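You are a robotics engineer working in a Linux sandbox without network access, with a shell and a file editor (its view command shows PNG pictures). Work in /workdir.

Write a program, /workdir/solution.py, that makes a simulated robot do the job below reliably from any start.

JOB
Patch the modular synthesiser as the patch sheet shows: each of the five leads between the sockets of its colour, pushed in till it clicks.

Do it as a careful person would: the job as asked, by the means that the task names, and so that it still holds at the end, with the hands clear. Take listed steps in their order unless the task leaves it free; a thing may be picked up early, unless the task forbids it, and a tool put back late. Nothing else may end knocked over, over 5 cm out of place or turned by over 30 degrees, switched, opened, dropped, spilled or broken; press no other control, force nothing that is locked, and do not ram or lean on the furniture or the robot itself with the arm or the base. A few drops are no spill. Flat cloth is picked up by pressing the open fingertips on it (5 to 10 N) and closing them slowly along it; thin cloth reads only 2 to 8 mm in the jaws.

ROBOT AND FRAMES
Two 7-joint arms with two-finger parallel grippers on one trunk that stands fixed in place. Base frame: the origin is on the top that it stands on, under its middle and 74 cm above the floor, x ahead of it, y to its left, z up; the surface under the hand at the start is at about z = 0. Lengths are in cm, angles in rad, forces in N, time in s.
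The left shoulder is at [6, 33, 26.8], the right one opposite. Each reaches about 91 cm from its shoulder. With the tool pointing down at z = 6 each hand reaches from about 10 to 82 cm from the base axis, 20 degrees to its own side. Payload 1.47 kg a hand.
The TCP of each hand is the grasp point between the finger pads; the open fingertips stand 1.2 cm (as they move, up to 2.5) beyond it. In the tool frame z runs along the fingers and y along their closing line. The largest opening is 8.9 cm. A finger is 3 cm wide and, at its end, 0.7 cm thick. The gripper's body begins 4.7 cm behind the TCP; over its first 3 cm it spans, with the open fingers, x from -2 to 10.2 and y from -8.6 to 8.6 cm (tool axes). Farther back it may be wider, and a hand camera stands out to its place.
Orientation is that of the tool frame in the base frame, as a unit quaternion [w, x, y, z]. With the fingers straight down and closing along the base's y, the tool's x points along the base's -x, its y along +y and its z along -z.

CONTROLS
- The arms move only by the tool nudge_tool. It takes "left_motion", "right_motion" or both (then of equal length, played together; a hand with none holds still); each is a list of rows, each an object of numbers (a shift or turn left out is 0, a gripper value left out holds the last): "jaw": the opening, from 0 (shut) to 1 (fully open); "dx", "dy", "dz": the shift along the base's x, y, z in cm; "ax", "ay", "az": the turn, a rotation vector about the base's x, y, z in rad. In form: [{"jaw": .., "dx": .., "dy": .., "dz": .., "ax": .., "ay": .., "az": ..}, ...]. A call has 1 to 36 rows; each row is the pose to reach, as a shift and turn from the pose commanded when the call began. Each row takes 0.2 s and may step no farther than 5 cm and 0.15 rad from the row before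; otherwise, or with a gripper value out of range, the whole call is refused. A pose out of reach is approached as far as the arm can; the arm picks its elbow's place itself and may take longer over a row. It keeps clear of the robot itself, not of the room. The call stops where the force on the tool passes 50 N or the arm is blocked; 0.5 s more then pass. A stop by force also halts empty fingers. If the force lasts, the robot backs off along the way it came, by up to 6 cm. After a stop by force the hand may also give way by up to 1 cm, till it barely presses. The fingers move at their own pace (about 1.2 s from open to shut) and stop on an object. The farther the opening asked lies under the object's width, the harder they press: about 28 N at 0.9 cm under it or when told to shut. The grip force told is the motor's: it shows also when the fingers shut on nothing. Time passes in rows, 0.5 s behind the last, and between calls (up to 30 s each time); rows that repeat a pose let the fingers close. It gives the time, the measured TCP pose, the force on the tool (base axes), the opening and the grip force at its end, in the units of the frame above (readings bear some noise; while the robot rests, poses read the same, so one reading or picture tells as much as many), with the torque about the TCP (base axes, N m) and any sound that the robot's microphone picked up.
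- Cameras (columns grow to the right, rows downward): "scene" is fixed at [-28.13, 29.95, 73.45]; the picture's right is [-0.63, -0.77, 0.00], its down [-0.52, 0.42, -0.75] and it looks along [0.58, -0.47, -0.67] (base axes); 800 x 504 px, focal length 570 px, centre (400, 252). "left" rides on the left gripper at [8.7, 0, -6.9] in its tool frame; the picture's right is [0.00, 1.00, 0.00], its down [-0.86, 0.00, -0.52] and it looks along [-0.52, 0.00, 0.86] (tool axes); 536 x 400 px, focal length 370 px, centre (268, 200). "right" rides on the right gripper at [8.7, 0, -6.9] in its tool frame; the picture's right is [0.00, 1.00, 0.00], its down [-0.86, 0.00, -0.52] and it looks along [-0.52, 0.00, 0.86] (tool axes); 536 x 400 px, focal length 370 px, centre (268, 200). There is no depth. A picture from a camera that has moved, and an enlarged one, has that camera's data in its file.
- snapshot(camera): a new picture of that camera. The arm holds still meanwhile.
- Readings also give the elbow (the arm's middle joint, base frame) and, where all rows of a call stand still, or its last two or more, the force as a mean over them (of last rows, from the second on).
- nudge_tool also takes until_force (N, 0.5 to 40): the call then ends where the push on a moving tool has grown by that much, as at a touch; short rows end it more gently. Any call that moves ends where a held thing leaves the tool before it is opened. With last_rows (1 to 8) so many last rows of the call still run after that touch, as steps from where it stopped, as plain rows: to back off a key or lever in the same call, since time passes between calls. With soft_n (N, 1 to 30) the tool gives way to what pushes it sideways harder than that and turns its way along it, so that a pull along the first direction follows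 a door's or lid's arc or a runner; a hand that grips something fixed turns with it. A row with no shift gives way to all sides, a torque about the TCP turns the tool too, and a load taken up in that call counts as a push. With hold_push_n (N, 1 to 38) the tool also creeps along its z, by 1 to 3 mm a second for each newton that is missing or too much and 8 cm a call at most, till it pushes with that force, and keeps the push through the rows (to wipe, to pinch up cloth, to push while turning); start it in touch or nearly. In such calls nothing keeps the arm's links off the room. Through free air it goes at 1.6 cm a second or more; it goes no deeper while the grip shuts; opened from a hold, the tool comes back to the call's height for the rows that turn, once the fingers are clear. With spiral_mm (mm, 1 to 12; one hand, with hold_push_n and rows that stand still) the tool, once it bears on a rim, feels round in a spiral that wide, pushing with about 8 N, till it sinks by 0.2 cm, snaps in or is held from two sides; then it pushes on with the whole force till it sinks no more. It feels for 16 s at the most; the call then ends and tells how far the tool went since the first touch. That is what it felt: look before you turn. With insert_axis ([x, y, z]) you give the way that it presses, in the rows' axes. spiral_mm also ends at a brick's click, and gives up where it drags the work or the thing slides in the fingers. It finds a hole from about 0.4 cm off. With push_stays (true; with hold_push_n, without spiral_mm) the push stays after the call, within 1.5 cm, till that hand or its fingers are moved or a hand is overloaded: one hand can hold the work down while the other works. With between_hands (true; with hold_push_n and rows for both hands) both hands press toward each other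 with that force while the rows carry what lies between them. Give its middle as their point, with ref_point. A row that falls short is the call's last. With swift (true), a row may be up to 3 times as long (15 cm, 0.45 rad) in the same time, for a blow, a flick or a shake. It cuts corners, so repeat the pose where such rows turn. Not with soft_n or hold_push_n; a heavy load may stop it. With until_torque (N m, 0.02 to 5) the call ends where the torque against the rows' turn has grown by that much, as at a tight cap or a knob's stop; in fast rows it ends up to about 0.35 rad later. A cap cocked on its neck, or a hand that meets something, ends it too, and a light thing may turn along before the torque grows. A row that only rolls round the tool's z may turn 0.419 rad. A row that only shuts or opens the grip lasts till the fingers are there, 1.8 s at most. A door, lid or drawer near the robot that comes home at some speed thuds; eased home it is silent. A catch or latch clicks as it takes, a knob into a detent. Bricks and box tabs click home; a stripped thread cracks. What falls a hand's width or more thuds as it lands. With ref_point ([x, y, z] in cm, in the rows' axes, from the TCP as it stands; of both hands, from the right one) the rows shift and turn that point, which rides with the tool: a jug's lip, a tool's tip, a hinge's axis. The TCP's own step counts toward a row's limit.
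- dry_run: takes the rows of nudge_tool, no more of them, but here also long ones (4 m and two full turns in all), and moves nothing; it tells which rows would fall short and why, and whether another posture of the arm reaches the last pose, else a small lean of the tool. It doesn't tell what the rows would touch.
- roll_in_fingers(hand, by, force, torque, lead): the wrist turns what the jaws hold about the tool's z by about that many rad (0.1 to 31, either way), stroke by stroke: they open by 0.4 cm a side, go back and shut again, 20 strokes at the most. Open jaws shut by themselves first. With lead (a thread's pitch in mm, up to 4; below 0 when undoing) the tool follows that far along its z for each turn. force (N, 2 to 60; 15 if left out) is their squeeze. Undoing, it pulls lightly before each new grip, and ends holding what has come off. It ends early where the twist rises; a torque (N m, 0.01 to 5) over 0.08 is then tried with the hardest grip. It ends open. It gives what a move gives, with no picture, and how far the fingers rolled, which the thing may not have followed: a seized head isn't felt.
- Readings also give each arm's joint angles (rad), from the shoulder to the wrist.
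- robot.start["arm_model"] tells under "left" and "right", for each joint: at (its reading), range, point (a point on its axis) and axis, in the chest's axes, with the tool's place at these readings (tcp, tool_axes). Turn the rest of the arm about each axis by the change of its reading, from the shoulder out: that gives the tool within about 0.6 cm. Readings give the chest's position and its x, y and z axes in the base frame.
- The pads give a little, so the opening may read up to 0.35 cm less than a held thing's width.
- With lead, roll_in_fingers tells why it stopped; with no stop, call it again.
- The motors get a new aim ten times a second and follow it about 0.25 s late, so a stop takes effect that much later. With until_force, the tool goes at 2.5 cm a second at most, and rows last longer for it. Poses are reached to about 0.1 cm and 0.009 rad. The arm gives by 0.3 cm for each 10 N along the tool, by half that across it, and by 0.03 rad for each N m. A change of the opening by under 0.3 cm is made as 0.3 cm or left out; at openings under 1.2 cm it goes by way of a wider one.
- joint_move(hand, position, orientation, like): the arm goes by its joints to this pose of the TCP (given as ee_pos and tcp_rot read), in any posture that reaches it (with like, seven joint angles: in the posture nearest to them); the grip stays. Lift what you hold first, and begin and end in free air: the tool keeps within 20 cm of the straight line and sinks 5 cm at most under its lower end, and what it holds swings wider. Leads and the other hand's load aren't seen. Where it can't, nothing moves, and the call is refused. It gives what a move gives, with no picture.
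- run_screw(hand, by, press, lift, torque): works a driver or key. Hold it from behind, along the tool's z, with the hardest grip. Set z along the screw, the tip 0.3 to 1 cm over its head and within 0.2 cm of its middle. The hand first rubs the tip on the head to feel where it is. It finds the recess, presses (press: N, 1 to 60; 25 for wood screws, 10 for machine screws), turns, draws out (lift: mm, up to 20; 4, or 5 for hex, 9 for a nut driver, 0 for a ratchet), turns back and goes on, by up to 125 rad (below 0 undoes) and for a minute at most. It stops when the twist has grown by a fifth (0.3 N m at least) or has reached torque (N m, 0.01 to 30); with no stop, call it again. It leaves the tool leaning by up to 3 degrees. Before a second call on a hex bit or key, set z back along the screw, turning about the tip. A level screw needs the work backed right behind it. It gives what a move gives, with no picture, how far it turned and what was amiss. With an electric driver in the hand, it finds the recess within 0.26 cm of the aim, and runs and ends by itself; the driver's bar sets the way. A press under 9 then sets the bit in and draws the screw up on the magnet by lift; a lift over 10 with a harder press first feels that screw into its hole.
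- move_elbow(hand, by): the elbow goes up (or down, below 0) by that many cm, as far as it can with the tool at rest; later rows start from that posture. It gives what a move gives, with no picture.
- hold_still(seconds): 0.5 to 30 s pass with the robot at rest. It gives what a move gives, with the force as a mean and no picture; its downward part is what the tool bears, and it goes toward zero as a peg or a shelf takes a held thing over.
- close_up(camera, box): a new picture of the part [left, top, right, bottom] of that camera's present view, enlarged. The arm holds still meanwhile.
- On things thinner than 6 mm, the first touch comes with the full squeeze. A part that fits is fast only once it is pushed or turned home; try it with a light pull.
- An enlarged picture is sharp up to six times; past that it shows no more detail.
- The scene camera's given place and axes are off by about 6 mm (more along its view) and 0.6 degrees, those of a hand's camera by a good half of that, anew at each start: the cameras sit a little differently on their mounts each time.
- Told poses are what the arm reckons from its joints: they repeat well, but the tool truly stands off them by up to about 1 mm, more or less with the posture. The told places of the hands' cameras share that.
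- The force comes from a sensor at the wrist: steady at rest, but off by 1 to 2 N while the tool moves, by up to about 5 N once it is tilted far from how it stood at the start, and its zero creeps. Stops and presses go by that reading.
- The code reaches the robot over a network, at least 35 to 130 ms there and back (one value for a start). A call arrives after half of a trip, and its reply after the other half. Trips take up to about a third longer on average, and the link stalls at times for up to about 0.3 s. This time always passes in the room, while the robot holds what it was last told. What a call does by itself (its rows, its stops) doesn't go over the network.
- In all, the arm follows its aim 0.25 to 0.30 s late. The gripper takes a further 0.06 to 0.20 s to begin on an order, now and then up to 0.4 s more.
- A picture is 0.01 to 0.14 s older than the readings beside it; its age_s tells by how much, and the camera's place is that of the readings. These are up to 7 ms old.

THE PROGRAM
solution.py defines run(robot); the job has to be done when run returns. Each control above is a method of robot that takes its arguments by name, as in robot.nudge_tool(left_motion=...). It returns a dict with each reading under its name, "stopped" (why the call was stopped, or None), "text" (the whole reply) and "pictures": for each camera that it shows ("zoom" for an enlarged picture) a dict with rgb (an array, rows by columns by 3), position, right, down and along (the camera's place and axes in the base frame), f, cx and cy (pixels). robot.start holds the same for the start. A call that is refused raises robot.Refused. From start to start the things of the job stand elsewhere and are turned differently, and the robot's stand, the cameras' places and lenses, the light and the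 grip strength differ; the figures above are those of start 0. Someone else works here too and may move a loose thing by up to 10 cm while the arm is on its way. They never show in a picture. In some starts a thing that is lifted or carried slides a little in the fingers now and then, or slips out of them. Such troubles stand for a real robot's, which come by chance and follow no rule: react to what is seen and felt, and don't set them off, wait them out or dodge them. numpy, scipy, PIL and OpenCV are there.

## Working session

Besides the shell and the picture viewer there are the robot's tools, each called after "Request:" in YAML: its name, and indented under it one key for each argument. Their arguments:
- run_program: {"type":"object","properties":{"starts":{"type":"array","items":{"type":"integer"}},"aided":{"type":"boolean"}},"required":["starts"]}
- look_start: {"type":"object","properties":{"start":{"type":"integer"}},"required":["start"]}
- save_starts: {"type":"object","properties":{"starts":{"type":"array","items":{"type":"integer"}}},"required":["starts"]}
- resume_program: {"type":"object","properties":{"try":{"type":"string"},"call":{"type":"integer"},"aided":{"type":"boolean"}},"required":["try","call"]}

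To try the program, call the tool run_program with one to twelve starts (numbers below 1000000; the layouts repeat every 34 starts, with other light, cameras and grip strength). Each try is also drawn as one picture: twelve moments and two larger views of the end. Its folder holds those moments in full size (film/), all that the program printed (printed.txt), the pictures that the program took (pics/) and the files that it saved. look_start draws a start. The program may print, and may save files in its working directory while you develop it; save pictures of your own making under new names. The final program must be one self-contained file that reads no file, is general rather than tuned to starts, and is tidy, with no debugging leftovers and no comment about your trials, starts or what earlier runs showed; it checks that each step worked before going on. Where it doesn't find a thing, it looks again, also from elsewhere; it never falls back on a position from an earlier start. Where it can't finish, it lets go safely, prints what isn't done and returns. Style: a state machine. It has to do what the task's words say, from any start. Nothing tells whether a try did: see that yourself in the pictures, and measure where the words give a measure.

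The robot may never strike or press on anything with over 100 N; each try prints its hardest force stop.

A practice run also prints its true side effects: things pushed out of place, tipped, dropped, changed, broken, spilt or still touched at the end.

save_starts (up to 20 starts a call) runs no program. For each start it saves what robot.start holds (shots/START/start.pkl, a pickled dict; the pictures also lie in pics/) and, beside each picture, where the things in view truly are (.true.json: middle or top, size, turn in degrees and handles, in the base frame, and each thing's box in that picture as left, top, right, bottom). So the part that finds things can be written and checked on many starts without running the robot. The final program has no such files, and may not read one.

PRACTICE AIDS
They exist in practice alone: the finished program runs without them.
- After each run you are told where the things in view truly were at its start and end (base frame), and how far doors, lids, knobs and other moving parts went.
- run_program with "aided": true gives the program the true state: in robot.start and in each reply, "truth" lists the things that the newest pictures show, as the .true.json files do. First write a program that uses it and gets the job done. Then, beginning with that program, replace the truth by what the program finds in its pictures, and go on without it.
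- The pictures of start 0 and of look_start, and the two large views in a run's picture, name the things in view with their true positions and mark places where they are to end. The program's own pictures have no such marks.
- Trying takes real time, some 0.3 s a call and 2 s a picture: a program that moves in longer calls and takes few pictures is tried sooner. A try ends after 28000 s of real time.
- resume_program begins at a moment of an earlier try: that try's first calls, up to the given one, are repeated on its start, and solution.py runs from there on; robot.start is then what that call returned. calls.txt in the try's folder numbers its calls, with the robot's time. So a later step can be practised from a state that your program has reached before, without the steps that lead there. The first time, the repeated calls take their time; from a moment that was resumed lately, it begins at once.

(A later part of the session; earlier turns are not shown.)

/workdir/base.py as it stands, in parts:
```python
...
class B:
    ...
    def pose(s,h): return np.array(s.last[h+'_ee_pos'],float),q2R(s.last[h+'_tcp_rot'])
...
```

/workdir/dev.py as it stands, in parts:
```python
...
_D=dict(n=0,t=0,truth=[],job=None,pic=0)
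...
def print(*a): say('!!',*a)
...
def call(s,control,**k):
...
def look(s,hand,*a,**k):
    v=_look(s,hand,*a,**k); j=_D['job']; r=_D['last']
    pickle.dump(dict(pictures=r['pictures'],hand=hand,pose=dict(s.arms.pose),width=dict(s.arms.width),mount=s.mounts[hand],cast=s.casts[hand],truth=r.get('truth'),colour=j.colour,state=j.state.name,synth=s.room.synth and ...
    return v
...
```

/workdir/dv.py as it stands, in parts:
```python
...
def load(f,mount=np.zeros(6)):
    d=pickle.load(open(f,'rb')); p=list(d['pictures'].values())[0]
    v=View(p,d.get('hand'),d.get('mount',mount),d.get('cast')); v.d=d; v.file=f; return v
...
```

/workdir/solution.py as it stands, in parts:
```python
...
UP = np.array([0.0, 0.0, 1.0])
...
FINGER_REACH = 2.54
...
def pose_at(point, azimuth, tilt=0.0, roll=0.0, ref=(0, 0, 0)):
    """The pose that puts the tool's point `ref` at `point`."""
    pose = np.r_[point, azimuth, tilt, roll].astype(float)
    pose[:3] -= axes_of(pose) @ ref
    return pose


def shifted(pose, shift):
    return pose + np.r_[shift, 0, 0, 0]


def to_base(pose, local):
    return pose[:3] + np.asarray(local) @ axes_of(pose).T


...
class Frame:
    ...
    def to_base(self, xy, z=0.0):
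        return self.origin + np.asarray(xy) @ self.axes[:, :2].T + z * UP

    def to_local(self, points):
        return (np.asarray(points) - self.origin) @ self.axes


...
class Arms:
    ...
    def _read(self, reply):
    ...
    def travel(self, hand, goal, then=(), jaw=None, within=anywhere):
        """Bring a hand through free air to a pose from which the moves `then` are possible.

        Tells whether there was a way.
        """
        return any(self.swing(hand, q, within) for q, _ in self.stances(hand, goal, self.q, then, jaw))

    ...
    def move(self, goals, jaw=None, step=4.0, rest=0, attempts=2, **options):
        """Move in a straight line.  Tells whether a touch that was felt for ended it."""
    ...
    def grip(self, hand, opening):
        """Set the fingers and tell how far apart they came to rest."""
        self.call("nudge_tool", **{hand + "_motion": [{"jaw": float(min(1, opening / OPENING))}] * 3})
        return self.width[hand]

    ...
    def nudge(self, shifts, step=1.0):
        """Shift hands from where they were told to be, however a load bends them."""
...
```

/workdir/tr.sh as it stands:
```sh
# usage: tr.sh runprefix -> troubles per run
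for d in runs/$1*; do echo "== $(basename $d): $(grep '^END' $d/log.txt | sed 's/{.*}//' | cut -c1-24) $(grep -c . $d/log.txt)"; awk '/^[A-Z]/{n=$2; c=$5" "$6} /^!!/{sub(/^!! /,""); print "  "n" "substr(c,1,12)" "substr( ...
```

Request:
run_program:
  starts: [36,38,45,58,65,59,66,46,61,53,50,42]
  aided: true

```text
start 36: the program ran to its end; ended at 359 s after 186 calls; force stops 2, the hardest at 53 N; side effects: mini red b is still touched; picture: runs/028_start36/film.png
truly, at the start (base frame, cm): red mini lead middle [18.2, -12.5, 0.3]; red mini plug middle [8.9, -10.7, 0.6], turned -88.0 degrees; red mini plug middle [9.0, -14.9, 0.6], turned -89.0 degrees; yellow mini lead middle [26.3, 30.7, 0.3]; yellow mini plug middle [16.7, 30.1, 0.6], turned -68.0 degrees; green mini lead middle [34.4, -25.5, 0.3]; blue mini lead middle [32.8, 36.9, 0.3]; white mini lead middle [23.9, 43.7, 0.3]; patch sheet middle [39.3, -0.5, 14.7], turned -90.0 degrees; envelope knob middle [26.8, -0.7, 5.5], turned to 70.0 degrees (shut 0.0, open 300.0); filter knob middle [27.1, -5.7, 5.5], turned to 220.0 degrees (shut 0.0, open 300.0); oscillator knob middle [26.5, 4.3, 5.5], turned to 150.0 degrees (shut 0.0, open 300.0); noise knob middle [27.5, -10.7, 5.5], turned to 0.0 degrees (shut 0.0, open 300.0); sequencer knob middle [26.2, 9.3, 5.5], turned to 190.0 degrees (shut 0.0, open 300.0); modular synthesiser middle [22.3, 1.5, 2.6], turned -86.0 degrees; clock knob middle [25.9, 14.3, 5.5], turned to 110.0 degrees (shut 0.0, open 300.0)
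truly, at the end (base frame, cm): red mini lead middle [17.9, -12.1, 0.4]; red mini plug middle [8.8, -10.4, 0.6], turned -82.0 degrees; red mini plug middle [8.9, -14.7, 2.1], turned -95.0 degrees; yellow mini lead middle [26.3, 30.7, 0.3]; yellow mini plug middle [16.7, 30.1, 0.6], turned -68.0 degrees; yellow mini plug middle [18.3, 26.2, 0.6], turned -68.0 degrees; blue mini lead middle [32.8, 36.9, 0.3]; blue mini plug middle [23.3, 36.9, 0.6], turned -77.0 degrees; blue mini plug middle [24.2, 32.8, 0.6], turned -77.0 degrees; white mini lead middle [23.9, 43.7, 0.3]; white mini plug middle [14.4, 43.7, 0.6], turned -77.0 degrees; white mini plug middle [15.4, 39.6, 0.6], turned -77.0 degrees; modular synthesiser middle [21.9, -0.7, 2.6], turned -86.0 degrees; envelope knob middle [26.4, -2.9, 5.5], turned to 70.0 degrees (shut 0.0, open 300.0); oscillator knob middle [26.1, 2.1, 5.5], turned to 150.0 degrees (shut 0.0, open 300.0); sequencer knob middle [25.8, 7.1, 5.5], turned to 190.0 degrees (shut 0.0, open 300.0)
truly, parts that move: envelope knob turns from 0 (shut) to 300 (open) degrees: 70 at the start, 70 to 70 on the way, 70 at the end; filter knob turns from 0 (shut) to 300 (open) degrees: 220 at the start, 220 to 220 on the way, 220 at the end; oscillator knob turns from 0 (shut) to 300 (open) degrees: 150 at the start, 150 to 150 on the way, 150 at the end; noise knob turns from 0 (shut) to 300 (open) degrees: 0 at the start, 0 to 0 on the way, 0 at the end; sequencer knob turns from 0 (shut) to 300 (open) degrees: 190 at the start, 190 to 190 on the way, 190 at the end; clock knob turns from 0 (shut) to 300 (open) degrees: 110 at the start, 110 to 110 on the way, 110 at the end
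END 0 troubles 4

start 38: the program ran to its end; ended at 386 s after 202 calls; force stops 3, the hardest at 53 N; side effects: modular is still touched; picture: runs/028_start38/film.png
truly, at the start (base frame, cm): red mini lead middle [18.1, -14.7, 0.3]; red mini plug middle [10.1, -9.6, 0.6], turned -109.0 degrees; red mini plug middle [8.7, -13.6, 0.6], turned -109.0 degrees; yellow mini lead middle [21.7, 21.7, 0.3]; yellow mini plug middle [13.4, 26.2, 0.6], turned -106.0 degrees; yellow mini plug middle [12.3, 22.2, 0.6], turned -106.0 degrees; green mini lead middle [26.8, -24.3, 0.3]; green mini plug middle [17.8, -21.2, 0.6], turned -96.0 degrees; green mini plug middle [17.4, -25.4, 0.6], turned -96.0 degrees; blue mini lead middle [29.9, 33.0, 0.3]; blue mini plug middle [20.6, 31.3, 0.6], turned -67.0 degrees; blue mini plug middle [22.2, 27.4, 0.6], turned -67.0 degrees; white mini lead middle [26.2, 41.0, 0.3]; white mini plug middle [18.4, 46.2, 0.6], turned -111.0 degrees; patch sheet middle [42.6, -0.9, 14.7], turned -91.0 degrees; envelope knob middle [29.4, -4.8, 5.5], turned to 70.0 degrees (shut 0.0, open 300.0)
truly, at the end (base frame, cm): red mini lead middle [15.6, -12.3, 0.9]; red mini plug middle [10.8, -12.3, 0.9], turned 122.0 degrees; red mini plug middle [10.1, -21.8, 0.6], turned -45.0 degrees; yellow mini lead middle [21.7, 21.7, 0.3]; yellow mini plug middle [13.4, 26.2, 0.6], turned -106.0 degrees; yellow mini plug middle [12.3, 22.2, 0.6], turned -106.0 degrees; green mini lead middle [26.8, -24.3, 0.3]; green mini plug middle [17.8, -21.2, 0.6], turned -96.0 degrees; green mini plug middle [17.4, -25.4, 0.6], turned -96.0 degrees; blue mini lead middle [29.9, 33.0, 0.3]; blue mini plug middle [20.6, 31.3, 0.6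], turned -67.0 degrees; blue mini plug middle [22.2, 27.4, 0.6], turned -67.0 degrees; white mini lead middle [26.2, 41.0, 0.3]; white mini plug middle [18.4, 46.2, 0.6], turned -111.0 degrees; white mini plug middle [16.9, 42.3, 0.6], turned -111.0 degrees; clock knob middle [29.6, 14.0, 5.5], turned to 110.0 degrees (shut 0.0, open 300.0)
truly, parts that move: envelope knob turns from 0 (shut) to 300 (open) degrees: 70 at the start, 70 to 70 on the way, 70 at the end; filter knob turns from 0 (shut) to 300 (open) degrees: 220 at the start, 220 to 220 on the way, 220 at the end; noise knob turns from 0 (shut) to 300 (open) degrees: 0 at the start, 0 to 0 on the way, 0 at the end; oscillator knob turns from 0 (shut) to 300 (open) degrees: 150 at the start, 150 to 150 on the way, 150 at the end; sequencer knob turns from 0 (shut) to 300 (open) degrees: 190 at the start, 190 to 190 on the way, 190 at the end; clock knob turns from 0 (shut) to 300 (open) degrees: 110 at the start, 110 to 110 on the way, 110 at the end
END 0 troubles 4

start 45: the program ran to its end; ended at 341 s after 193 calls; force stops 1, the hardest at 56 N; side effects: mini yellow a is still touched; picture: runs/028_start45/film.png
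truly, at the start (base frame, cm): red mini lead middle [42.2, -34.6, 0.3]; red mini plug middle [32.5, -35.2, 0.6], turned -61.0 degrees; red mini plug middle [34.5, -38.9, 0.6], turned -61.0 degrees; yellow mini lead middle [19.1, 5.0, 0.3]; yellow mini plug middle [11.5, 10.6, 0.6], turned -113.0 degrees; yellow mini plug middle [9.8, 6.8, 0.6], turned -114.0 degrees; green mini lead middle [17.1, -44.3, 0.3]; blue mini lead middle [29.1, 21.1, 0.3]; blue mini plug middle [20.0, 23.8, 0.6], turned -93.0 degrees; blue mini plug middle [19.7, 19.6, 0.6], turned -93.0 degrees; white mini lead middle [36.4, 29.4, 0.3]; white mini plug middle [29.6, 36.1, 0.6], turned -122.0 degrees; white mini plug middle [27.4, 32.5, 0.6], turned -122.0 degrees; patch sheet middle [42.9, -11.1, 14.7], turned -90.0 degrees; noise knob middle [31.9, -21.2, 5.5], turned to 0.0 degrees (shut 0.0, open 300.0); filter knob middle [31.5, -16.2, 5.5], turned to 220.0 degrees (shut 0.0, open 300.0)
truly, at the end (base frame, cm): red mini plug middle [32.5, -35.2, 0.6], turned -61.0 degrees; red mini plug middle [34.5, -38.9, 0.6], turned -61.0 degrees; yellow mini lead middle [18.8, 3.2, 0.3]; yellow mini plug middle [11.5, 10.5, 1.3], turned -133.0 degrees; yellow mini plug middle [10.2, 4.4, 0.6], turned -123.0 degrees; green mini lead middle [17.1, -44.3, 0.3]; blue mini lead middle [29.1, 21.1, 0.3]; blue mini plug middle [20.0, 23.8, 0.6], turned -93.0 degrees; blue mini plug middle [19.7, 19.6, 0.6], turned -93.0 degrees; white mini lead middle [36.4, 29.4, 0.3]; white mini plug middle [29.6, 36.1, 0.6], turned -122.0 degrees; white mini plug middle [27.4, 32.5, 0.6], turned -122.0 degrees; modular synthesiser middle [26.3, -12.7, 2.6], turned -87.0 degrees; patch sheet middle [42.9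, -11.1, 14.7], turned -90.0 degrees
truly, parts that move: noise knob turns from 0 (shut) to 300 (open) degrees: 0 at the start, 0 to 0 on the way, 0 at the end; filter knob turns from 0 (shut) to 300 (open) degrees: 220 at the start, 220 to 220 on the way, 220 at the end; oscillator knob turns from 0 (shut) to 300 (open) degrees: 150 at the start, 150 to 150 on the way, 150 at the end; envelope knob turns from 0 (shut) to 300 (open) degrees: 70 at the start, 70 to 70 on the way, 70 at the end; sequencer knob turns from 0 (shut) to 300 (open) degrees: 190 at the start, 190 to 190 on the way, 190 at the end; clock knob turns from 0 (shut) to 300 (open) degrees: 110 at the start, 110 to 110 on the way, 110 at the end
END 0 troubles 4

start 58: the program ran to its end; ended at 427 s after 232 calls; force stops 0; side effects: mini green a is still touched; picture: runs/028_start58/film.png
truly, at the start (base frame, cm): red mini lead middle [35.4, -45.0, 0.3]; red mini plug middle [27.0, -45.1, 0.6], turned -66.0 degrees; red mini plug middle [28.7, -49.0, 0.6], turned -66.0 degrees; yellow mini lead middle [19.5, 0.2, 0.3]; green mini lead middle [15.8, -42.1, 0.3]; green mini plug middle [6.9, -45.6, 0.6], turned -56.0 degrees; green mini plug middle [9.3, -49.1, 0.6], turned -56.0 degrees; blue mini lead middle [24.1, 14.3, 0.3]; white mini lead middle [23.9, 28.4, 0.3]; teal diffuser block middle [16.3, -83.4, 3.8], turned -93.0 degrees; orange diffuser block middle [8.8, -83.4, 2.5], turned -97.0 degrees; orange diffuser block middle [1.3, -83.4, 2.5], turned -93.0 degrees; brown diffuser block middle [23.8, -83.4, 5.0], turned -91.0 degrees; clock knob middle [29.2, -10.6, 5.5], turned to 110.0 degrees (shut 0.0, open 300.0); teal diffuser block middle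 [16.3, -91.2, 3.8], turned -86.0 degrees; sequencer knob middle [29.4, -15.6, 5.5], turned to 190.0 degrees (shut 0.0, open 300.0)
truly, at the end (base frame, cm): red mini lead middle [35.4, -45.0, 0.3]; red mini plug middle [27.0, -45.1, 0.6], turned -66.0 degrees; red mini plug middle [28.7, -49.0, 0.6], turned -66.0 degrees; yellow mini lead middle [19.5, 0.2, 0.3]; yellow mini plug middle [10.0, -0.3, 0.6], turned -74.0 degrees; yellow mini plug middle [11.2, -4.3, 0.6], turned -74.0 degrees; green mini lead middle [15.6, -42.3, 2.2]; green mini plug middle [9.0, -45.5, 10.2], turned -60.0 degrees; green mini plug middle [9.3, -49.1, 0.6], turned -59.0 degrees; blue mini lead middle [24.1, 14.3, 0.3]; blue mini plug middle [14.7, 15.5, 0.6], turned -84.0 degrees; blue mini plug middle [15.1, 11.3, 0.6], turned -84.0 degrees; white mini lead middle [23.9, 28.4, 0.3]; white mini plug middle [14.6, 26.7, 0.6], turned -67.0 degrees; white mini plug middle [16.2, 22.8, 0.6], turned -67.0 degrees; noise knob middle [30.4, -35.5, 5.5], turned to 0.0 degrees (shut 0.0, open 300.0)
truly, parts that move: clock knob turns from 0 (shut) to 300 (open) degrees: 110 at the start, 110 to 110 on the way, 110 at the end; sequencer knob turns from 0 (shut) to 300 (open) degrees: 190 at the start, 190 to 190 on the way, 190 at the end; noise knob turns from 0 (shut) to 300 (open) degrees: 0 at the start, 0 to 0 on the way, 0 at the end; filter knob turns from 0 (shut) to 300 (open) degrees: 220 at the start, 220 to 220 on the way, 220 at the end; envelope knob turns from 0 (shut) to 300 (open) degrees: 70 at the start, 70 to 70 on the way, 70 at the end; oscillator knob turns from 0 (shut) to 300 (open) degrees: 150 at the start, 150 to 150 on the way, 150 at the end
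END 0 troubles 4

start 65: the program ran to its end; ended at 496 s after 293 calls; force stops 1, the hardest at 56 N; side effects: none; picture: runs/028_start65/film.png
truly, at the start (base frame, cm): red mini lead middle [28.6, -31.4, 0.3]; red mini plug middle [19.1, -31.5, 0.6], turned -77.0 degrees; red mini plug middle [20.1, -35.5, 0.6], turned -77.0 degrees; yellow mini lead middle [28.5, 6.8, 0.3]; yellow mini plug middle [21.6, 13.2, 0.6], turned -120.0 degrees; yellow mini plug middle [19.5, 9.6, 0.6], turned -120.0 degrees; green mini lead middle [42.5, -39.5, 0.3]; green mini plug middle [33.1, -40.6, 0.6], turned -70.0 degrees; green mini plug middle [34.5, -44.6, 0.6], turned -71.0 degrees; blue mini lead middle [20.0, 23.9, 0.3]; blue mini plug middle [10.7, 25.7, 0.6], turned -88.0 degrees; blue mini plug middle [10.8, 21.5, 0.6], turned -88.0 degrees; white mini lead middle [37.0, 31.6, 0.3]; white mini plug middle [28.8, 36.4, 0.6], turned -108.0 degrees; white mini plug middle [27.5, 32.4, 0.6], turned -108.0 degrees; patch sheet middle [43.9, -10.5, 14.7], turned -88.0 degrees
truly, at the end (base frame, cm): red mini lead middle [28.6, -31.4, 0.3]; red mini plug middle [19.1, -31.5, 0.6], turned -77.0 degrees; red mini plug middle [20.1, -35.5, 0.6], turned -77.0 degrees; yellow mini lead middle [21.3, -7.7, 14.9]; yellow mini plug middle [23.8, -9.9, 5.7], turned 56.0 degrees; yellow mini plug middle [19.5, -4.3, 5.7], turned -121.0 degrees; green mini lead middle [42.5, -39.5, 0.3]; green mini plug middle [33.1, -40.6, 0.6], turned -70.0 degrees; green mini plug middle [34.5, -44.6, 0.6], turned -71.0 degrees; blue mini lead middle [20.0, 23.9, 0.3]; blue mini plug middle [10.7, 25.7, 0.6], turned -88.0 degrees; blue mini plug middle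 [10.8, 21.5, 0.6], turned -88.0 degrees; white mini lead middle [17.8, -17.7, 14.8]; white mini plug middle [17.7, -19.2, 5.7], turned 108.0 degrees; white mini plug middle [18.3, -14.3, 5.7], turned -112.0 degrees; envelope knob middle [27.2, -15.3, 5.5], turned to 70.0 degrees (shut 0.0, open 300.0)
truly, parts that move: noise knob turns from 0 (shut) to 300 (open) degrees: 0 at the start, 0 to 0 on the way, 0 at the end; envelope knob turns from 0 (shut) to 300 (open) degrees: 70 at the start, 70 to 70 on the way, 70 at the end; oscillator knob turns from 0 (shut) to 300 (open) degrees: 150 at the start, 150 to 150 on the way, 150 at the end; sequencer knob turns from 0 (shut) to 300 (open) degrees: 190 at the start, 190 to 190 on the way, 190 at the end; clock knob turns from 0 (shut) to 300 (open) degrees: 110 at the start, 110 to 110 on the way, 110 at the end; filter knob turns from 0 (shut) to 300 (open) degrees: 220 at the start, 220 to 220 on the way, 220 at the end
END 4 troubles 1

start 59: the program ran to its end; ended at 509 s after 259 calls; force stops 0; side effects: mini green a is still touched; picture: runs/028_start59/film.png
truly, at the start (base frame, cm): red mini lead middle [30.2, -22.0, 0.3]; red mini plug middle [20.9, -24.0, 0.6], turned -65.0 degrees; red mini plug middle [22.7, -27.8, 0.6], turned -65.0 degrees; yellow mini lead middle [39.8, 23.6, 0.3]; yellow mini plug middle [30.4, 24.0, 0.6], turned -81.0 degrees; yellow mini plug middle [31.1, 19.8, 0.6], turned -78.0 degrees; green mini lead middle [16.3, -23.9, 0.3]; green mini plug middle [7.7, -20.4, 0.6], turned -71.0 degrees; green mini plug middle [9.0, -24.4, 0.6], turned -71.0 degrees; blue mini lead middle [33.0, 36.6, 0.3]; blue mini plug middle [24.1, 33.3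, 0.6], turned -56.0 degrees; blue mini plug middle [26.5, 29.8, 0.6], turned -56.0 degrees; white mini lead middle [43.1, 44.7, 0.3]; white mini plug middle [33.7, 45.8, 0.6], turned -83.0 degrees; white mini plug middle [34.1, 41.7, 0.6], turned -85.0 degrees; patch sheet middle [43.6, -0.1, 14.7], turned -91.0 degrees
truly, at the end (base frame, cm): red mini lead middle [30.2, -22.0, 0.3]; red mini plug middle [21.0, -24.0, 0.6], turned -64.0 degrees; red mini plug middle [22.7, -27.8, 0.6], turned -65.0 degrees; yellow mini lead middle [39.8, 23.6, 0.3]; yellow mini plug middle [30.4, 24.0, 0.6], turned -81.0 degrees; yellow mini plug middle [31.1, 19.8, 0.6], turned -78.0 degrees; green mini lead middle [25.1, -16.0, 41.5]; green mini plug middle [22.0, -22.9, 50.2], turned 4.0 degrees; green mini plug middle [26.2, -16.0, 26.8], turned 120.0 degrees; blue mini lead middle [33.0, 36.6, 0.3]; blue mini plug middle [24.1, 33.3, 0.6], turned -56.0 degrees; blue mini plug middle [26.5, 29.8, 0.6], turned -56.0 degrees; white mini lead middle [43.1, 44.7, 0.3]; white mini plug middle [33.7, 45.8, 0.6], turned -83.0 degrees; white mini plug middle [34.1, 41.7, 0.6], turned -85.0 degrees; filter knob middle [28.3, -8.9, 5.5], turned to 220.0 degrees (shut 0.0, open 300.0)
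truly, parts that move: noise knob turns from 0 (shut) to 300 (open) degrees: 0 at the start, 0 to 0 on the way, 0 at the end; oscillator knob turns from 0 (shut) to 300 (open) degrees: 150 at the start, 150 to 150 on the way, 150 at the end; envelope knob turns from 0 (shut) to 300 (open) degrees: 70 at the start, 70 to 70 on the way, 70 at the end; sequencer knob turns from 0 (shut) to 300 (open) degrees: 190 at the start, 190 to 190 on the way, 190 at the end; clock knob turns from 0 (shut) to 300 (open) degrees: 110 at the start, 110 to 110 on the way, 110 at the end; filter knob turns from 0 (shut) to 300 (open) degrees: 220 at the start, 220 to 220 on the way, 220 at the end
END 0 troubles 4

start 66: the program ran to its end; ended at 347 s after 195 calls; force stops 3, the hardest at 54 N; side effects: mini yellow a is still touched; picture: runs/028_start66/film.png
truly, at the start (base frame, cm): red mini lead middle [27.5, -29.5, 0.3]; red mini plug middle [18.0, -30.0, 0.6], turned -74.0 degrees; red mini plug middle [19.2, -34.1, 0.6], turned -74.0 degrees; green mini lead middle [33.0, -37.9, 0.3]; green mini plug middle [23.9, -40.4, 0.6], turned -61.0 degrees; green mini plug middle [25.9, -44.1, 0.6], turned -61.0 degrees; white mini lead middle [35.2, 32.7, 0.3]; patch sheet middle [43.4, -11.0, 14.7], turned -90.0 degrees; noise knob middle [28.9, -22.5, 5.5], turned to 0.0 degrees (shut 0.0, open 300.0); filter knob middle [29.5, -17.5, 5.5], turned to 220.0 degrees (shut 0.0, open 300.0); envelope knob middle [30.0, -12.5, 5.5], turned to 70.0 degrees (shut 0.0, open 300.0); clock knob middle [31.7, 2.4, 5.5], turned to 110.0 degrees (shut 0.0, open 300.0); oscillator knob middle [30.6, -7.6, 5.5], turned to 150.0 degrees (shut 0.0, open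 300.0); sequencer knob middle [31.2, -2.6, 5.5], turned to 190.0 degrees (shut 0.0, open 300.0); modular synthesiser middle [25.9, -9.6, 2.6], turned -96.0 degrees
truly, at the end (base frame, cm): red mini lead middle [27.5, -29.5, 0.3]; red mini plug middle [18.0, -30.0, 0.6], turned -74.0 degrees; red mini plug middle [19.2, -34.1, 0.6], turned -74.0 degrees; yellow mini lead middle [18.1, 6.3, 0.3]; yellow mini plug middle [9.5, 10.9, 1.4], turned -108.0 degrees; yellow mini plug middle [8.8, 6.4, 0.6], turned -109.0 degrees; green mini lead middle [33.0, -37.9, 0.3]; green mini plug middle [23.9, -40.4, 0.6], turned -61.0 degrees; green mini plug middle [25.9, -44.1, 0.6], turned -61.0 degrees; blue mini lead middle [17.5, 22.0, 0.3]; blue mini plug middle [8.1, 20.7, 0.6], turned -69.0 degrees; blue mini plug middle [9.6, 16.8, 0.6], turned -69.0 degrees; white mini lead middle [35.2, 32.7, 0.3]; white mini plug middle [25.8, 34.3, 0.6], turned -87.0 degrees; white mini plug middle [26.1, 30.1, 0.6], turned -87.0 degrees; clock knob middle [29.9, 6.8, 5.5], turned to 110.0 degrees (shut 0.0, open 300.0)
truly, parts that move: noise knob turns from 0 (shut) to 300 (open) degrees: 0 at the start, 0 to 0 on the way, 0 at the end; filter knob turns from 0 (shut) to 300 (open) degrees: 220 at the start, 220 to 220 on the way, 220 at the end; envelope knob turns from 0 (shut) to 300 (open) degrees: 70 at the start, 70 to 70 on the way, 70 at the end; clock knob turns from 0 (shut) to 300 (open) degrees: 110 at the start, 110 to 110 on the way, 110 at the end; oscillator knob turns from 0 (shut) to 300 (open) degrees: 150 at the start, 150 to 150 on the way, 150 at the end; sequencer knob turns from 0 (shut) to 300 (open) degrees: 190 at the start, 190 to 190 on the way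, 190 at the end
END 0 troubles 4

start 46: the program ran to its end; ended at 437 s after 261 calls; force stops 0; side effects: none; picture: runs/028_start46/film.png
truly, at the start (base frame, cm): red mini lead middle [18.4, -4.4, 0.3]; red mini plug middle [9.3, -6.8, 0.6], turned -63.0 degrees; red mini plug middle [11.2, -10.5, 0.6], turned -63.0 degrees; yellow mini lead middle [41.2, 33.8, 0.3]; yellow mini plug middle [32.2, 36.5, 0.6], turned -94.0 degrees; yellow mini plug middle [31.8, 32.6, 0.6], turned -96.0 degrees; green mini plug middle [12.0, -21.8, 0.6], turned -87.0 degrees; blue mini lead middle [29.4, 37.5, 0.3]; white mini lead middle [22.4, 57.9, 0.3]; white mini plug middle [13.3, 55.1, 0.6], turned -60.0 degrees; white mini plug middle [15.4, 51.4, 0.6], turned -60.0 degrees; patch sheet middle [43.4, 9.0, 14.7], turned -90.0 degrees; thumb nut middle [6.3, 90.4, 0.7], turned 90.0 degrees; filter knob middle [27.8, 2.7, 5.5], turned to 220.0 degrees (shut 0.0, open 300.0); envelope knob middle [28.7, 7.7, 5.5], turned to 70.0 degrees (shut 0.0, open 300.0); noise knob middle [26.9, -2.2, 5.5], turned to 0.0 degrees (shut 0.0, open 300.0)
truly, at the end (base frame, cm): red mini lead middle [18.4, -4.4, 0.3]; red mini plug middle [9.3, -6.8, 0.6], turned -63.0 degrees; red mini plug middle [11.2, -10.5, 0.6], turned -63.0 degrees; yellow mini lead middle [41.2, 33.8, 0.3]; yellow mini plug middle [32.2, 36.5, 0.6], turned -94.0 degrees; yellow mini plug middle [31.8, 32.6, 0.6], turned -96.0 degrees; green mini lead middle [21.4, 8.9, 14.5]; green mini plug middle [23.9, 3.4, 5.7], turned 39.0 degrees; green mini plug middle [20.8, 14.1, 5.7], turned 142.0 degrees; blue mini lead middle [29.4, 37.5, 0.3]; white mini lead middle [19.1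, 6.4, 14.9]; white mini plug middle [19.1, 4.3, 5.7], turned 26.0 degrees; white mini plug middle [19.9, 9.2, 5.7], turned -170.0 degrees; noise knob middle [26.9, -2.2, 5.5], turned to 0.0 degrees (shut 0.0, open 300.0); filter knob middle [27.8, 2.7, 5.5], turned to 220.0 degrees (shut 0.0, open 300.0); envelope knob middle [28.7, 7.7, 5.5], turned to 70.0 degrees (shut 0.0, open 300.0)
truly, parts that move: filter knob turns from 0 (shut) to 300 (open) degrees: 220 at the start, 220 to 220 on the way, 220 at the end; envelope knob turns from 0 (shut) to 300 (open) degrees: 70 at the start, 70 to 70 on the way, 70 at the end; noise knob turns from 0 (shut) to 300 (open) degrees: 0 at the start, 0 to 0 on the way, 0 at the end; oscillator knob turns from 0 (shut) to 300 (open) degrees: 150 at the start, 150 to 150 on the way, 150 at the end; clock knob turns from 0 (shut) to 300 (open) degrees: 110 at the start, 110 to 110 on the way, 110 at the end; sequencer knob turns from 0 (shut) to 300 (open) degrees: 190 at the start, 190 to 190 on the way, 190 at the end
END 4 troubles 0

start 61: the program ran to its end; ended at 517 s after 317 calls; force stops 0; side effects: mini yellow a is still touched; picture: runs/028_start61/film.png
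truly, at the start (base frame, cm): red mini lead middle [36.9, -21.2, 0.3]; red mini plug middle [30.6, -14.1, 0.6], turned -125.0 degrees; red mini plug middle [28.2, -17.6, 0.6], turned -125.0 degrees; yellow mini lead middle [38.0, 36.4, 0.3]; yellow mini plug middle [28.5, 36.2, 0.6], turned -76.0 degrees; yellow mini plug middle [29.5, 32.2, 0.6], turned -77.0 degrees; green mini lead middle [22.1, -20.0, 0.3]; green mini plug middle [13.8, -23.8, 0.6], turned -53.0 degrees; green mini plug middle [16.3, -27.1, 0.6], turned -53.0 degrees; blue mini lead middle [26.7, 29.9, 0.3]; blue mini plug middle [17.6, 32.6, 0.6], turned -120.0 degrees; white mini lead middle [39.6, 57.2, 0.3]; white mini plug middle [30.3, 55.9, 0.6], turned -69.0 degrees; white mini plug middle [31.8, 51.9, 0.6], turned -69.0 degrees; patch sheet middle [43.4, 9.0, 14.7], turned -90.0 degrees; oscillator knob middle [27.9, 9.4, 5.5], turned to 150.0 degrees (shut 0.0, open 300.0)
truly, at the end (base frame, cm): red mini lead middle [36.9, -21.2, 0.3]; red mini plug middle [30.6, -14.1, 0.6], turned -125.0 degrees; red mini plug middle [28.2, -17.6, 0.6], turned -125.0 degrees; yellow mini lead middle [23.8, 13.5, 16.1]; yellow mini plug middle [20.1, 17.5, 8.9], turned -130.0 degrees; yellow mini plug middle [24.1, 10.7, 5.7], turned 25.0 degrees; green mini lead middle [32.9, -34.6, 0.3]; green mini plug middle [28.6, -45.1, 0.6], turned -41.0 degrees; blue mini lead middle [26.7, 30.0, 0.3]; blue mini plug middle [19.7, 36.2, 0.6], turned -118.0 degrees; blue mini plug middle [17.6, 32.6, 0.6], turned -120.0 degrees; white mini lead middle [16.5, 5.0, 14.9]; white mini plug middle [16.2, 2.9, 5.7], turned 24.0 degrees; white mini plug middle [17.9, 7.6, 5.7], turned -177.0 degrees; sequencer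 knob middle [29.6, 14.1, 5.5], turned to 190.0 degrees (shut 0.0, open 300.0); oscillator knob middle [27.9, 9.4, 5.5], turned to 150.0 degrees (shut 0.0, open 300.0)
truly, parts that move: oscillator knob turns from 0 (shut) to 300 (open) degrees: 150 at the start, 150 to 150 on the way, 150 at the end; envelope knob turns from 0 (shut) to 300 (open) degrees: 70 at the start, 70 to 70 on the way, 70 at the end; noise knob turns from 0 (shut) to 300 (open) degrees: 0 at the start, 0 to 0 on the way, 0 at the end; filter knob turns from 0 (shut) to 300 (open) degrees: 220 at the start, 220 to 220 on the way, 220 at the end; clock knob turns from 0 (shut) to 300 (open) degrees: 110 at the start, 110 to 110 on the way, 110 at the end; sequencer knob turns from 0 (shut) to 300 (open) degrees: 190 at the start, 190 to 190 on the way, 190 at the end
END 3 troubles 4

start 53: the program ran to its end; ended at 410 s after 249 calls; force stops 0; side effects: none; picture: runs/028_start53/film.png
truly, at the start (base frame, cm): red mini lead middle [39.2, -21.5, 0.3]; red mini plug middle [31.7, -15.6, 0.6], turned -115.0 degrees; red mini plug middle [29.9, -19.4, 0.6], turned -115.0 degrees; yellow mini lead middle [28.0, 30.8, 0.3]; yellow mini plug middle [19.6, 35.1, 0.6], turned -104.0 degrees; green mini lead middle [19.4, -24.4, 0.3]; green mini plug middle [11.7, -18.8, 0.6], turned -113.0 degrees; green mini plug middle [10.1, -22.6, 0.6], turned -114.0 degrees; blue mini lead middle [36.1, 45.1, 0.3]; blue mini plug middle [26.9, 42.6, 0.6], turned -62.0 degrees; blue mini plug middle [28.9, 38.9, 0.6], turned -62.0 degrees; white mini lead middle [39.1, 53.8, 0.3]; white mini plug middle [30.3, 50.1, 0.6], turned -80.0 degrees; patch sheet middle [43.5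, 7.8, 14.7], turned -87.0 degrees; envelope knob middle [27.1, 6.7, 5.5], turned to 70.0 degrees (shut 0.0, open 300.0); oscillator knob middle [27.7, 11.7, 5.5], turned to 150.0 degrees (shut 0.0, open 300.0)
truly, at the end (base frame, cm): red mini lead middle [39.2, -21.5, 0.3]; red mini plug middle [31.7, -15.6, 0.6], turned -115.0 degrees; red mini plug middle [29.9, -19.4, 0.6], turned -116.0 degrees; yellow mini lead middle [28.0, 30.8, 0.3]; yellow mini plug middle [19.6, 35.1, 0.6], turned -104.0 degrees; green mini lead middle [19.7, 7.7, 14.5]; green mini plug middle [22.5, 2.3, 5.7], turned 42.0 degrees; green mini plug middle [18.9, 12.8, 5.7], turned 132.0 degrees; blue mini lead middle [36.1, 45.1, 0.3]; blue mini plug middle [26.9, 42.6, 0.6], turned -62.0 degrees; blue mini plug middle [28.9, 38.9, 0.6], turned -62.0 degrees; white mini lead middle [19.7, 4.1, 10.8]; white mini plug middle [17.7, 2.8, 5.7], turned 26.0 degrees; white mini plug middle [18.3, 7.8, 5.7], turned -165.0 degrees; noise knob middle [25.9, -3.2, 5.5], turned to 0.0 degrees (shut 0.0, open 300.0); filter knob middle [26.5, 1.8, 5.5], turned to 220.0 degrees (shut 0.0, open 300.0)
truly, parts that move: envelope knob turns from 0 (shut) to 300 (open) degrees: 70 at the start, 70 to 70 on the way, 70 at the end; oscillator knob turns from 0 (shut) to 300 (open) degrees: 150 at the start, 150 to 150 on the way, 150 at the end; filter knob turns from 0 (shut) to 300 (open) degrees: 220 at the start, 220 to 220 on the way, 220 at the end; noise knob turns from 0 (shut) to 300 (open) degrees: 0 at the start, 0 to 0 on the way, 0 at the end; clock knob turns from 0 (shut) to 300 (open) degrees: 110 at the start, 110 to 110 on the way, 110 at the end; sequencer knob turns from 0 (shut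) to 300 (open) degrees: 190 at the start, 190 to 190 on the way, 190 at the end
END 4 troubles 0

start 50: the program ran to its end; ended at 419 s after 259 calls; force stops 0; side effects: mini green b is still touched; picture: runs/028_start50/film.png
truly, at the start (base frame, cm): red mini lead middle [31.8, -26.9, 0.3]; red mini plug middle [23.4, -23.1, 0.6], turned -108.0 degrees; red mini plug middle [22.1, -27.1, 0.6], turned -108.0 degrees; yellow mini lead middle [19.4, 21.5, 0.3]; yellow mini plug middle [10.2, 23.7, 0.6], turned -91.0 degrees; yellow mini plug middle [10.1, 19.5, 0.6], turned -91.0 degrees; green mini lead middle [41.8, -29.6, 0.3]; green mini plug middle [32.5, -31.7, 0.6], turned -65.0 degrees; green mini plug middle [34.3, -35.5, 0.6], turned -65.0 degrees; blue mini lead middle [29.9, 25.4, 0.3]; blue mini plug middle [22.6, 31.5, 0.6], turned -117.0 degrees; blue mini plug middle [20.7, 27.8, 0.6], turned -117.0 degrees; white mini lead middle [29.5, 37.5, 0.3]; white mini plug middle [21.3, 42.2, 0.6], turned -107.0 degrees; white mini plug middle [20.1, 38.2, 0.6], turned -107.0 degrees; patch sheet middle [43.4, -1.0, 14.7], turned -90.0 degrees
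truly, at the end (base frame, cm): red mini lead middle [31.8, -26.9, 0.3]; red mini plug middle [23.4, -23.1, 0.6], turned -108.0 degrees; red mini plug middle [22.1, -27.1, 0.6], turned -108.0 degrees; yellow mini lead middle [19.4, 21.5, 0.3]; yellow mini plug middle [10.2, 23.7, 0.6], turned -91.0 degrees; yellow mini plug middle [10.1, 19.5, 0.6], turned -91.0 degrees; green mini lead middle [22.8, -14.9, 38.7]; green mini plug middle [21.1, -14.3, 22.6], turned -138.0 degrees; green mini plug middle [22.1, -22.8, 49.9], turned 0.0 degrees; blue mini lead middle [29.9, 25.4, 0.3]; blue mini plug middle [22.6, 31.5, 0.6], turned -117.0 degrees; blue mini plug middle [20.7, 27.8, 0.6], turned -117.0 degrees; white mini lead middle [20.8, -8.8, 14.8]; white mini plug middle [19.5, -6.0, 5.7], turned -138.0 degrees; white mini plug middle [20.8, -10.8, 5.7], turned 106.0 degrees; filter knob middle [29.4, -8.4, 5.5], turned to 220.0 degrees (shut 0.0, open 300.0)
truly, parts that move: noise knob turns from 0 (shut) to 300 (open) degrees: 0 at the start, 0 to 0 on the way, 0 at the end; oscillator knob turns from 0 (shut) to 300 (open) degrees: 150 at the start, 150 to 150 on the way, 150 at the end; envelope knob turns from 0 (shut) to 300 (open) degrees: 70 at the start, 70 to 70 on the way, 70 at the end; clock knob turns from 0 (shut) to 300 (open) degrees: 110 at the start, 110 to 110 on the way, 110 at the end; sequencer knob turns from 0 (shut) to 300 (open) degrees: 190 at the start, 190 to 190 on the way, 190 at the end; filter knob turns from 0 (shut) to 300 (open) degrees: 220 at the start, 220 to 220 on the way, 220 at the end
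END 2 troubles 4

start 42: the program ran to its end; ended at 303 s after 179 calls; force stops 0; side effects: mini white b is still touched; picture: runs/028_start42/film.png
truly, at the start (base frame, cm): red mini lead middle [26.5, -30.4, 0.3]; red mini plug middle [17.3, -28.0, 0.6], turned -92.0 degrees; red mini plug middle [17.2, -32.2, 0.6], turned -92.0 degrees; yellow mini lead middle [35.1, 21.9, 0.3]; yellow mini plug middle [26.5, 18.1, 0.6], turned -53.0 degrees; yellow mini plug middle [29.0, 14.7, 0.6], turned -53.0 degrees; green mini lead middle [24.1, -38.6, 0.3]; green mini plug middle [14.8, -40.0, 0.6], turned -69.0 degrees; blue mini lead middle [37.6, 26.4, 0.4]; blue mini plug middle [28.8, 30.4, 0.6], turned -102.0 degrees; blue mini plug middle [28.3, 25.4, 0.6], turned -97.0 degrees; white mini lead middle [35.8, 46.4, 0.3]; white mini plug middle [27.0, 42.7, 0.6], turned -54.0 degrees; white mini plug middle [29.5, 39.3, 0.6], turned -54.0 degrees; patch sheet middle [39.5, -8.7, 14.7], turned -90.0 degrees; noise knob middle [23.4, -17.7, 5.5], turned to 0.0 degrees (shut 0.0, open 300.0)
truly, at the end (base frame, cm): red mini lead middle [26.5, -30.4, 0.3]; red mini plug middle [17.3, -28.0, 0.6], turned -92.0 degrees; red mini plug middle [17.2, -32.2, 0.6], turned -92.0 degrees; yellow mini lead middle [35.1, 21.9, 0.3]; yellow mini plug middle [26.5, 18.1, 0.6], turned -53.0 degrees; yellow mini plug middle [29.0, 14.7, 0.6], turned -53.0 degrees; green mini lead middle [24.1, -38.6, 0.3]; green mini plug middle [14.8, -40.0, 0.6], turned -69.0 degrees; blue mini lead middle [37.6, 26.4, 0.4]; blue mini plug middle [28.8, 30.4, 0.6], turned -102.0 degrees; blue mini plug middle [28.3, 25.4, 0.6], turned -97.0 degrees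; white mini lead middle [13.3, -14.0, 20.1]; white mini plug middle [14.2, -13.4, 5.8], turned 107.0 degrees; white mini plug middle [11.0, -4.8, 24.3], turned -146.0 degrees; oscillator knob middle [22.2, -2.8, 5.5], turned to 150.0 degrees (shut 0.0, open 300.0); sequencer knob middle [21.8, 2.2, 5.5], turned to 190.0 degrees (shut 0.0, open 300.0)
truly, parts that move: noise knob turns from 0 (shut) to 300 (open) degrees: 0 at the start, 0 to 0 on the way, 0 at the end; filter knob turns from 0 (shut) to 300 (open) degrees: 220 at the start, 220 to 220 on the way, 220 at the end; envelope knob turns from 0 (shut) to 300 (open) degrees: 70 at the start, 70 to 70 on the way, 70 at the end; oscillator knob turns from 0 (shut) to 300 (open) degrees: 150 at the start, 150 to 150 on the way, 150 at the end; clock knob turns from 0 (shut) to 300 (open) degrees: 110 at the start, 110 to 110 on the way, 110 at the end; sequencer knob turns from 0 (shut) to 300 (open) degrees: 190 at the start, 190 to 190 on the way, 190 at the end
END 1 troubles 4
```

```bash
cd /workdir && bash tr.sh 028 | cut -c1-130; grep -A11 CARRY runs/028_start36/log.txt | sed 's/array//g' | cut -c1-170 | head -30; grep -A11 CARRY runs/028_start58/log.txt | sed 's/array//g' | cut -c1-170 | head -13
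```

```text
== 028_start36: END 0  359.0 494.8559000 60
  #44 None left FREE: stopped in row 5 (right hand): the force on the tool passed its limit at 5
  #101 None left FREE: the left hand has no clear way
  #117 None left FREE: stopped in row 5 (left hand): the force on the tool passed its limit at 52
  #184 red left PUT_BACK: the red lead is caught
== 028_start38: END 0  385.8 531.3406014 68
  #46 None left FREE: stopped in row 5 (right hand): the force on the tool passed its limit at 5
  #99 None left FREE: stopped in row 5 (left hand): the force on the tool passed its limit at 53
  #148 red right PICK: the red lead is caught
  #181 red right FREE: stopped in row 3 (right hand): the force on the tool passed its limit at 5
== 028_start42: END 1  302.1 461.0908112 39
  #120 white left TAKE: the white plug is not to be seen
  #136 white left TAKE: the white plug is not to be seen
  #153 white left TAKE: the white plug is not to be seen
  #170 white left TAKE: the white plug is not to be seen
== 028_start45: END 0  340.6 469.5873079 65
  #51 None left FREE: stopped in row 5 (left hand): the force on the tool passed its limit at 56
  #94 None left FREE: the hands get no hold on the synthesiser
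  #136 None left FREE: the hands get no hold on the synthesiser
  #178 yellow right PICK: the yellow lead is caught
== 028_start46: END 4  436.9 761.1785364 58
== 028_start50: END 2  418.8 727.8498258 55
  #68 white left CATCH: the right hand does not hold the white plug
  #91 white left CATCH: the white plug does not hang in view
  #120 white left CATCH: the right hand does not hold the white plug
  #247 green right CATCH: the green plug does not hang still
== 028_start53: END 4  410.3 709.4962439 53
== 028_start58: END 0  426.5 582.4712502 63
  #46 None left FREE: the hands get no hold on the synthesiser
  #104 None left FREE: the hands get no hold on the synthesiser
  #162 None left FREE: the hands get no hold on the synthesiser
  #229 green left PUT_BACK: the green lead is caught
== 028_start59: END 0  507.9 708.6150672 68
  #46 None left FREE: the hands get no hold on the synthesiser
  #102 None left FREE: the hands get no hold on the synthesiser
  #158 None left FREE: the hands get no hold on the synthesiser
  #243 green right CATCH: the green plug hangs awry
== 028_start61: END 3  517.0 843.1754395 69
  #155 green right PICK: the right hand does not hold the green plug
  #183 green right PICK: the right hand does not hold the green plug
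  #278 yellow left TAKE: the yellow plug has turned in the fingers
  #311 yellow left INSERT_SECOND: the right hand fell short
== 028_start65: END 4  495.9 820.2276000 76
  #48 None left FREE: stopped in row 5 (left hand): the force on the tool passed its limit at 56
== 028_start66: END 0  346.8 458.6485674 72
  #49 None left FREE: stopped in row 4 (right hand): the force on the tool passed its limit at 5
  #93 None left FREE: stopped in row 5 (left hand): the force on the tool passed its limit at 54
  #136 None left FREE: stopped in row 4 (right hand): the force on the tool passed its limit at 5
  #181 yellow right PICK: the yellow lead is caught
   CARRY [0.  4.2 0. ] {'left': ([ 21.9,  19.3,   5. ,  94. ,   4.1, -17.9]), 'right': ([ 23.9, -16.1,   5.1, -86.1,   4.2,  10.2])}
      (([21.86, 19.24,  5.  ]), ([0.6, 4.3, 1.4])) (([ 23.88, -16.09,   5.07]), ([ 0.1, -3.4,  1.5]))
      (([21.87, 19.2 ,  5.01]), ([ 0.7, 11. ,  3.4])) (([ 23.83, -16.05,   5.07]), ([  2.9, -10.5,   2.7]))
      (([21.87, 19.2 ,  5.01]), ([ 0.5, 13.9,  4.6])) (([ 23.86, -16.05,   5.08]), ([  1.9, -13. ,   4.2]))
      (([21.85, 19.18,  5.02]), ([ 1.9, 16.5,  4.2])) (([ 23.85, -16.05,   5.08]), ([  4.1, -15.7,   3.8]))
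      (([21.85, 19.17,  5.02]), ([ 1.3, 19.1,  5.2])) (([ 23.85, -16.04,   5.08]), ([  2.6, -17.3,   5.1]))
      (([21.53, 19.14,  7.02]), ([-0.9, 12.3, -6.3])) (([ 23.43, -16.07,   7.06]), ([  0.8, -12.5,  -6.7]))
      (([21.83, 22.99,  7.45]), ([-0.2,  4.9, -1.5])) (([ 23.58, -12.26,   7.21]), ([  2.9, -24. ,   2.1]))
   #62 stopped in row 5 (right hand): the force on the tool passed its limit at 53 [] [('left', [22.01, 23.02, 5.78], [0.4, 0.9, 0.7], 5.0), ('right', [24.11, -12.25, 6.7
      (([22.01, 23.02,  5.78]), ([-0.3,  0.9,  0.6])) (([ 24.11, -12.25,   6.74]), ([0.2, 1. , 0.1]))
!! FREE: stopped in row 5 (right hand): the force on the tool passed its limit at 53 N (the readings are from after the stop); the commanded pose is now the measured one
RECOVER #63 t=124 real=176 None left 
--
   CARRY [ 0.46 -6.22  0.  ] {'left': ([ 21.2,  22.9,   4.9,  95.6,   4. , -26. ]), 'right': ([ 24. , -12.4,   5.1, -84.5,   3.9,  10.2])}
      (([21.2 , 22.85,  4.9 ]), ([-0.2,  7.3,  1.5])) (([ 23.95, -12.37,   5.12]), ([ 0.1, -3.3,  1.2]))
      (([21.2 , 22.83,  4.9 ]), ([ 0.4, 12.7,  2.1])) (([ 23.91, -12.35,   5.11]), ([ 1.7, -9.2,  2.9]))
      (([21.2 , 22.82,  4.9 ]), ([-0.2, 15.5,  2.9])) (([ 23.93, -12.34,   5.1 ]), ([  1.1, -11.2,   4.4]))
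      (([21.18, 22.81,  4.91]), ([ 1. , 18.2,  2.5])) (([ 23.92, -12.36,   5.08]), ([  2.4, -13.4,   4.6]))
      (([21.18, 22.79,  4.92]), ([ 0.6, 21. ,  3.3])) (([ 23.93, -12.36,   5.08]), ([  1.6, -15.1,   5.6]))
      (([21.18, 22.79,  4.92]), ([ 0.5, 20.9,  3.3])) (([ 23.93, -12.36,   5.08]), ([  3.4, -17.7,   5.9]))
      (([20.84, 22.7 ,  7.01]), ([-2.5, 15.6, -6.1])) (([ 23.55, -12.44,   7.01]), ([  1.2, -14. ,  -6.8]))
      (([21.36, 16.89,  7.13]), ([-0.3, 27.1, -1.1])) (([ 24.24, -18.27,   7.49]), ([  0.6, -10.1,   0.8]))
      (([21.99, 16.94,  5.89]), ([ 3.9, 35. , 20.9])) (([ 24.66, -18.18,   5.9 ]), ([  5.5, -14.8,   7.7]))
   #136 stopped in row 5 (left hand): the force on the tool passed its limit at 52  [] [('left', [22.17, 17.0, 5.96], [2.3, 2.7, 7.0], 4.97), ('right', [24.7, -18.2, 5.51
      (([22.17, 17.  ,  5.96]), ([1.5, 2.5, 6.9])) (([ 24.7 , -18.2 ,   5.51]), ([-0.5, -2.5,  2.4]))
   CARRY [0.  4.2 0. ] {'left': ([ 24.9,  -5.6,   5.1, 453. ,   4. , -10. ]), 'right': ([ 26.5, -40.9,   5.1, -87.4,   4.2,   9.7])}
      (([24.92, -5.58,  5.07]), ([-0.9,  4.7,  1.7])) (([ 26.52, -40.91,   5.08]), ([-0.7, -6.6, -0.9]))
      (([24.93, -5.59,  5.05]), ([-1.1,  7.3,  2.9])) (([ 26.54, -40.86,   5.09]), ([ -1.6, -10.4,  -1.7]))
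      (([24.95, -5.58,  5.03]), ([-1. ,  9.2,  3.7])) (([ 26.53, -40.85,   5.1 ]), ([ -1. , -15. ,  -2.8]))
      (([24.94, -5.59,  5.04]), ([-0.4, 10.3,  2.9])) (([ 26.53, -40.84,   5.1 ]), ([ -2.1, -19.3,  -3. ]))
      (([24.94, -5.59,  5.04]), ([-0.2, 12.4,  4. ])) (([ 26.53, -40.84,   5.1 ]), ([ -2.1, -19.3,  -3.2]))
      (([24.96, -5.6 ,  5.03]), ([-1. , 14.6,  5. ])) (([ 26.53, -40.83,   5.11]), ([ -3.2, -23.5,  -3.5]))
      (([24.96, -5.59,  5.  ]), ([-0.9, 14.5,  4.6])) (([ 26.61, -40.83,   5.12]), ([ -3.4, -26.6,  -3.9]))
      (([24.97, -5.59,  4.98]), ([-0.9, 16.7,  6. ])) (([ 26.62, -40.82,   5.13]), ([ -2.6, -28. ,  -4.9]))
!! FREE: the hands get no hold on the synthesiser
RECOVER #65 t=115 real=165 None left 
SEARCH #77 t=136 real=198 None left 
--
```

```bash
cd /workdir && cat > x1.py <<'E'
def run(robot):
    _D['log']=sys.stdout; _D['t0']=time.time()
    j,_D['n']=pickle.load(open('/workdir/runs/028_start36/job044.pk','rb')); a=j.arms; a.robot=robot; a._read(robot.start); _D['job']=j; S=j.room.synth; h='right'
    tip=(0,0,FINGER_REACH); P=lambda y,z,x=0:pose_at(S.to_base((x,y),z),S.yaw,ref=tip)
    a.grip(h,0); print(a.travel(h,P(-15.6,14),[P(-15.6,6)]))
    for y in(-15.7,-13.9):
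        a.move({h:P(y,6)}); a.move({h:P(y,4)},step=.08,until_force=2.5,attempts=0); print('touch',y,a.pose[h][2]-FINGER_REACH); a.move({h:P(y,6)})
    a.move({h:P(-15.5,7)},3.0,rest=3); j.eyes.look(h)
    a.move({h:P(-15.5,5.4)}); a.move({h:P(-15.5,4)},step=.08,until_force=2.5,attempts=0); z0=a.force[h]; print('down',a.pose[h][2]-FINGER_REACH,z0)
    a.grip(h,0); print('w',a.width[h],a.force[h]-z0,S.to_local(a.pose[h][:3]))
    for i in range(6):
        a.nudge({h:.35*UP},.12); print(a.pose[h][:3],a.force[h]-z0,a.width[h])
    a.call('snapshot',camera='scene')
    for i in range(4):
        a.nudge({h:S.axes[:,1]*1.05},.25); print(a.pose[h][:3],a.force[h]-z0,a.width[h])
    for i in range(6):
        a.nudge({h:-.35*UP},.12); print(a.pose[h][:3],a.force[h]-z0,a.width[h])
        if (a.force[h]-z0)[2]>0: break
    a.grip(h,3); a.move({h:shifted(a.pose[h],12*UP)}); a.call('snapshot',camera='scene')
E
cat src/[a-z]_*.py dev.py x1.py > solution.py; ls runs/028_start36/job04*; sed -n 42,46p runs/028_start36/calls.txt | cut -c1-100
```

```text
runs/028_start36/job044.pk
42 78.3 s joint_move
43 78.4 s snapshot
44 82.5 s joint_move
45 84.7 s nudge_tool
46 86.6 s joint_move
```

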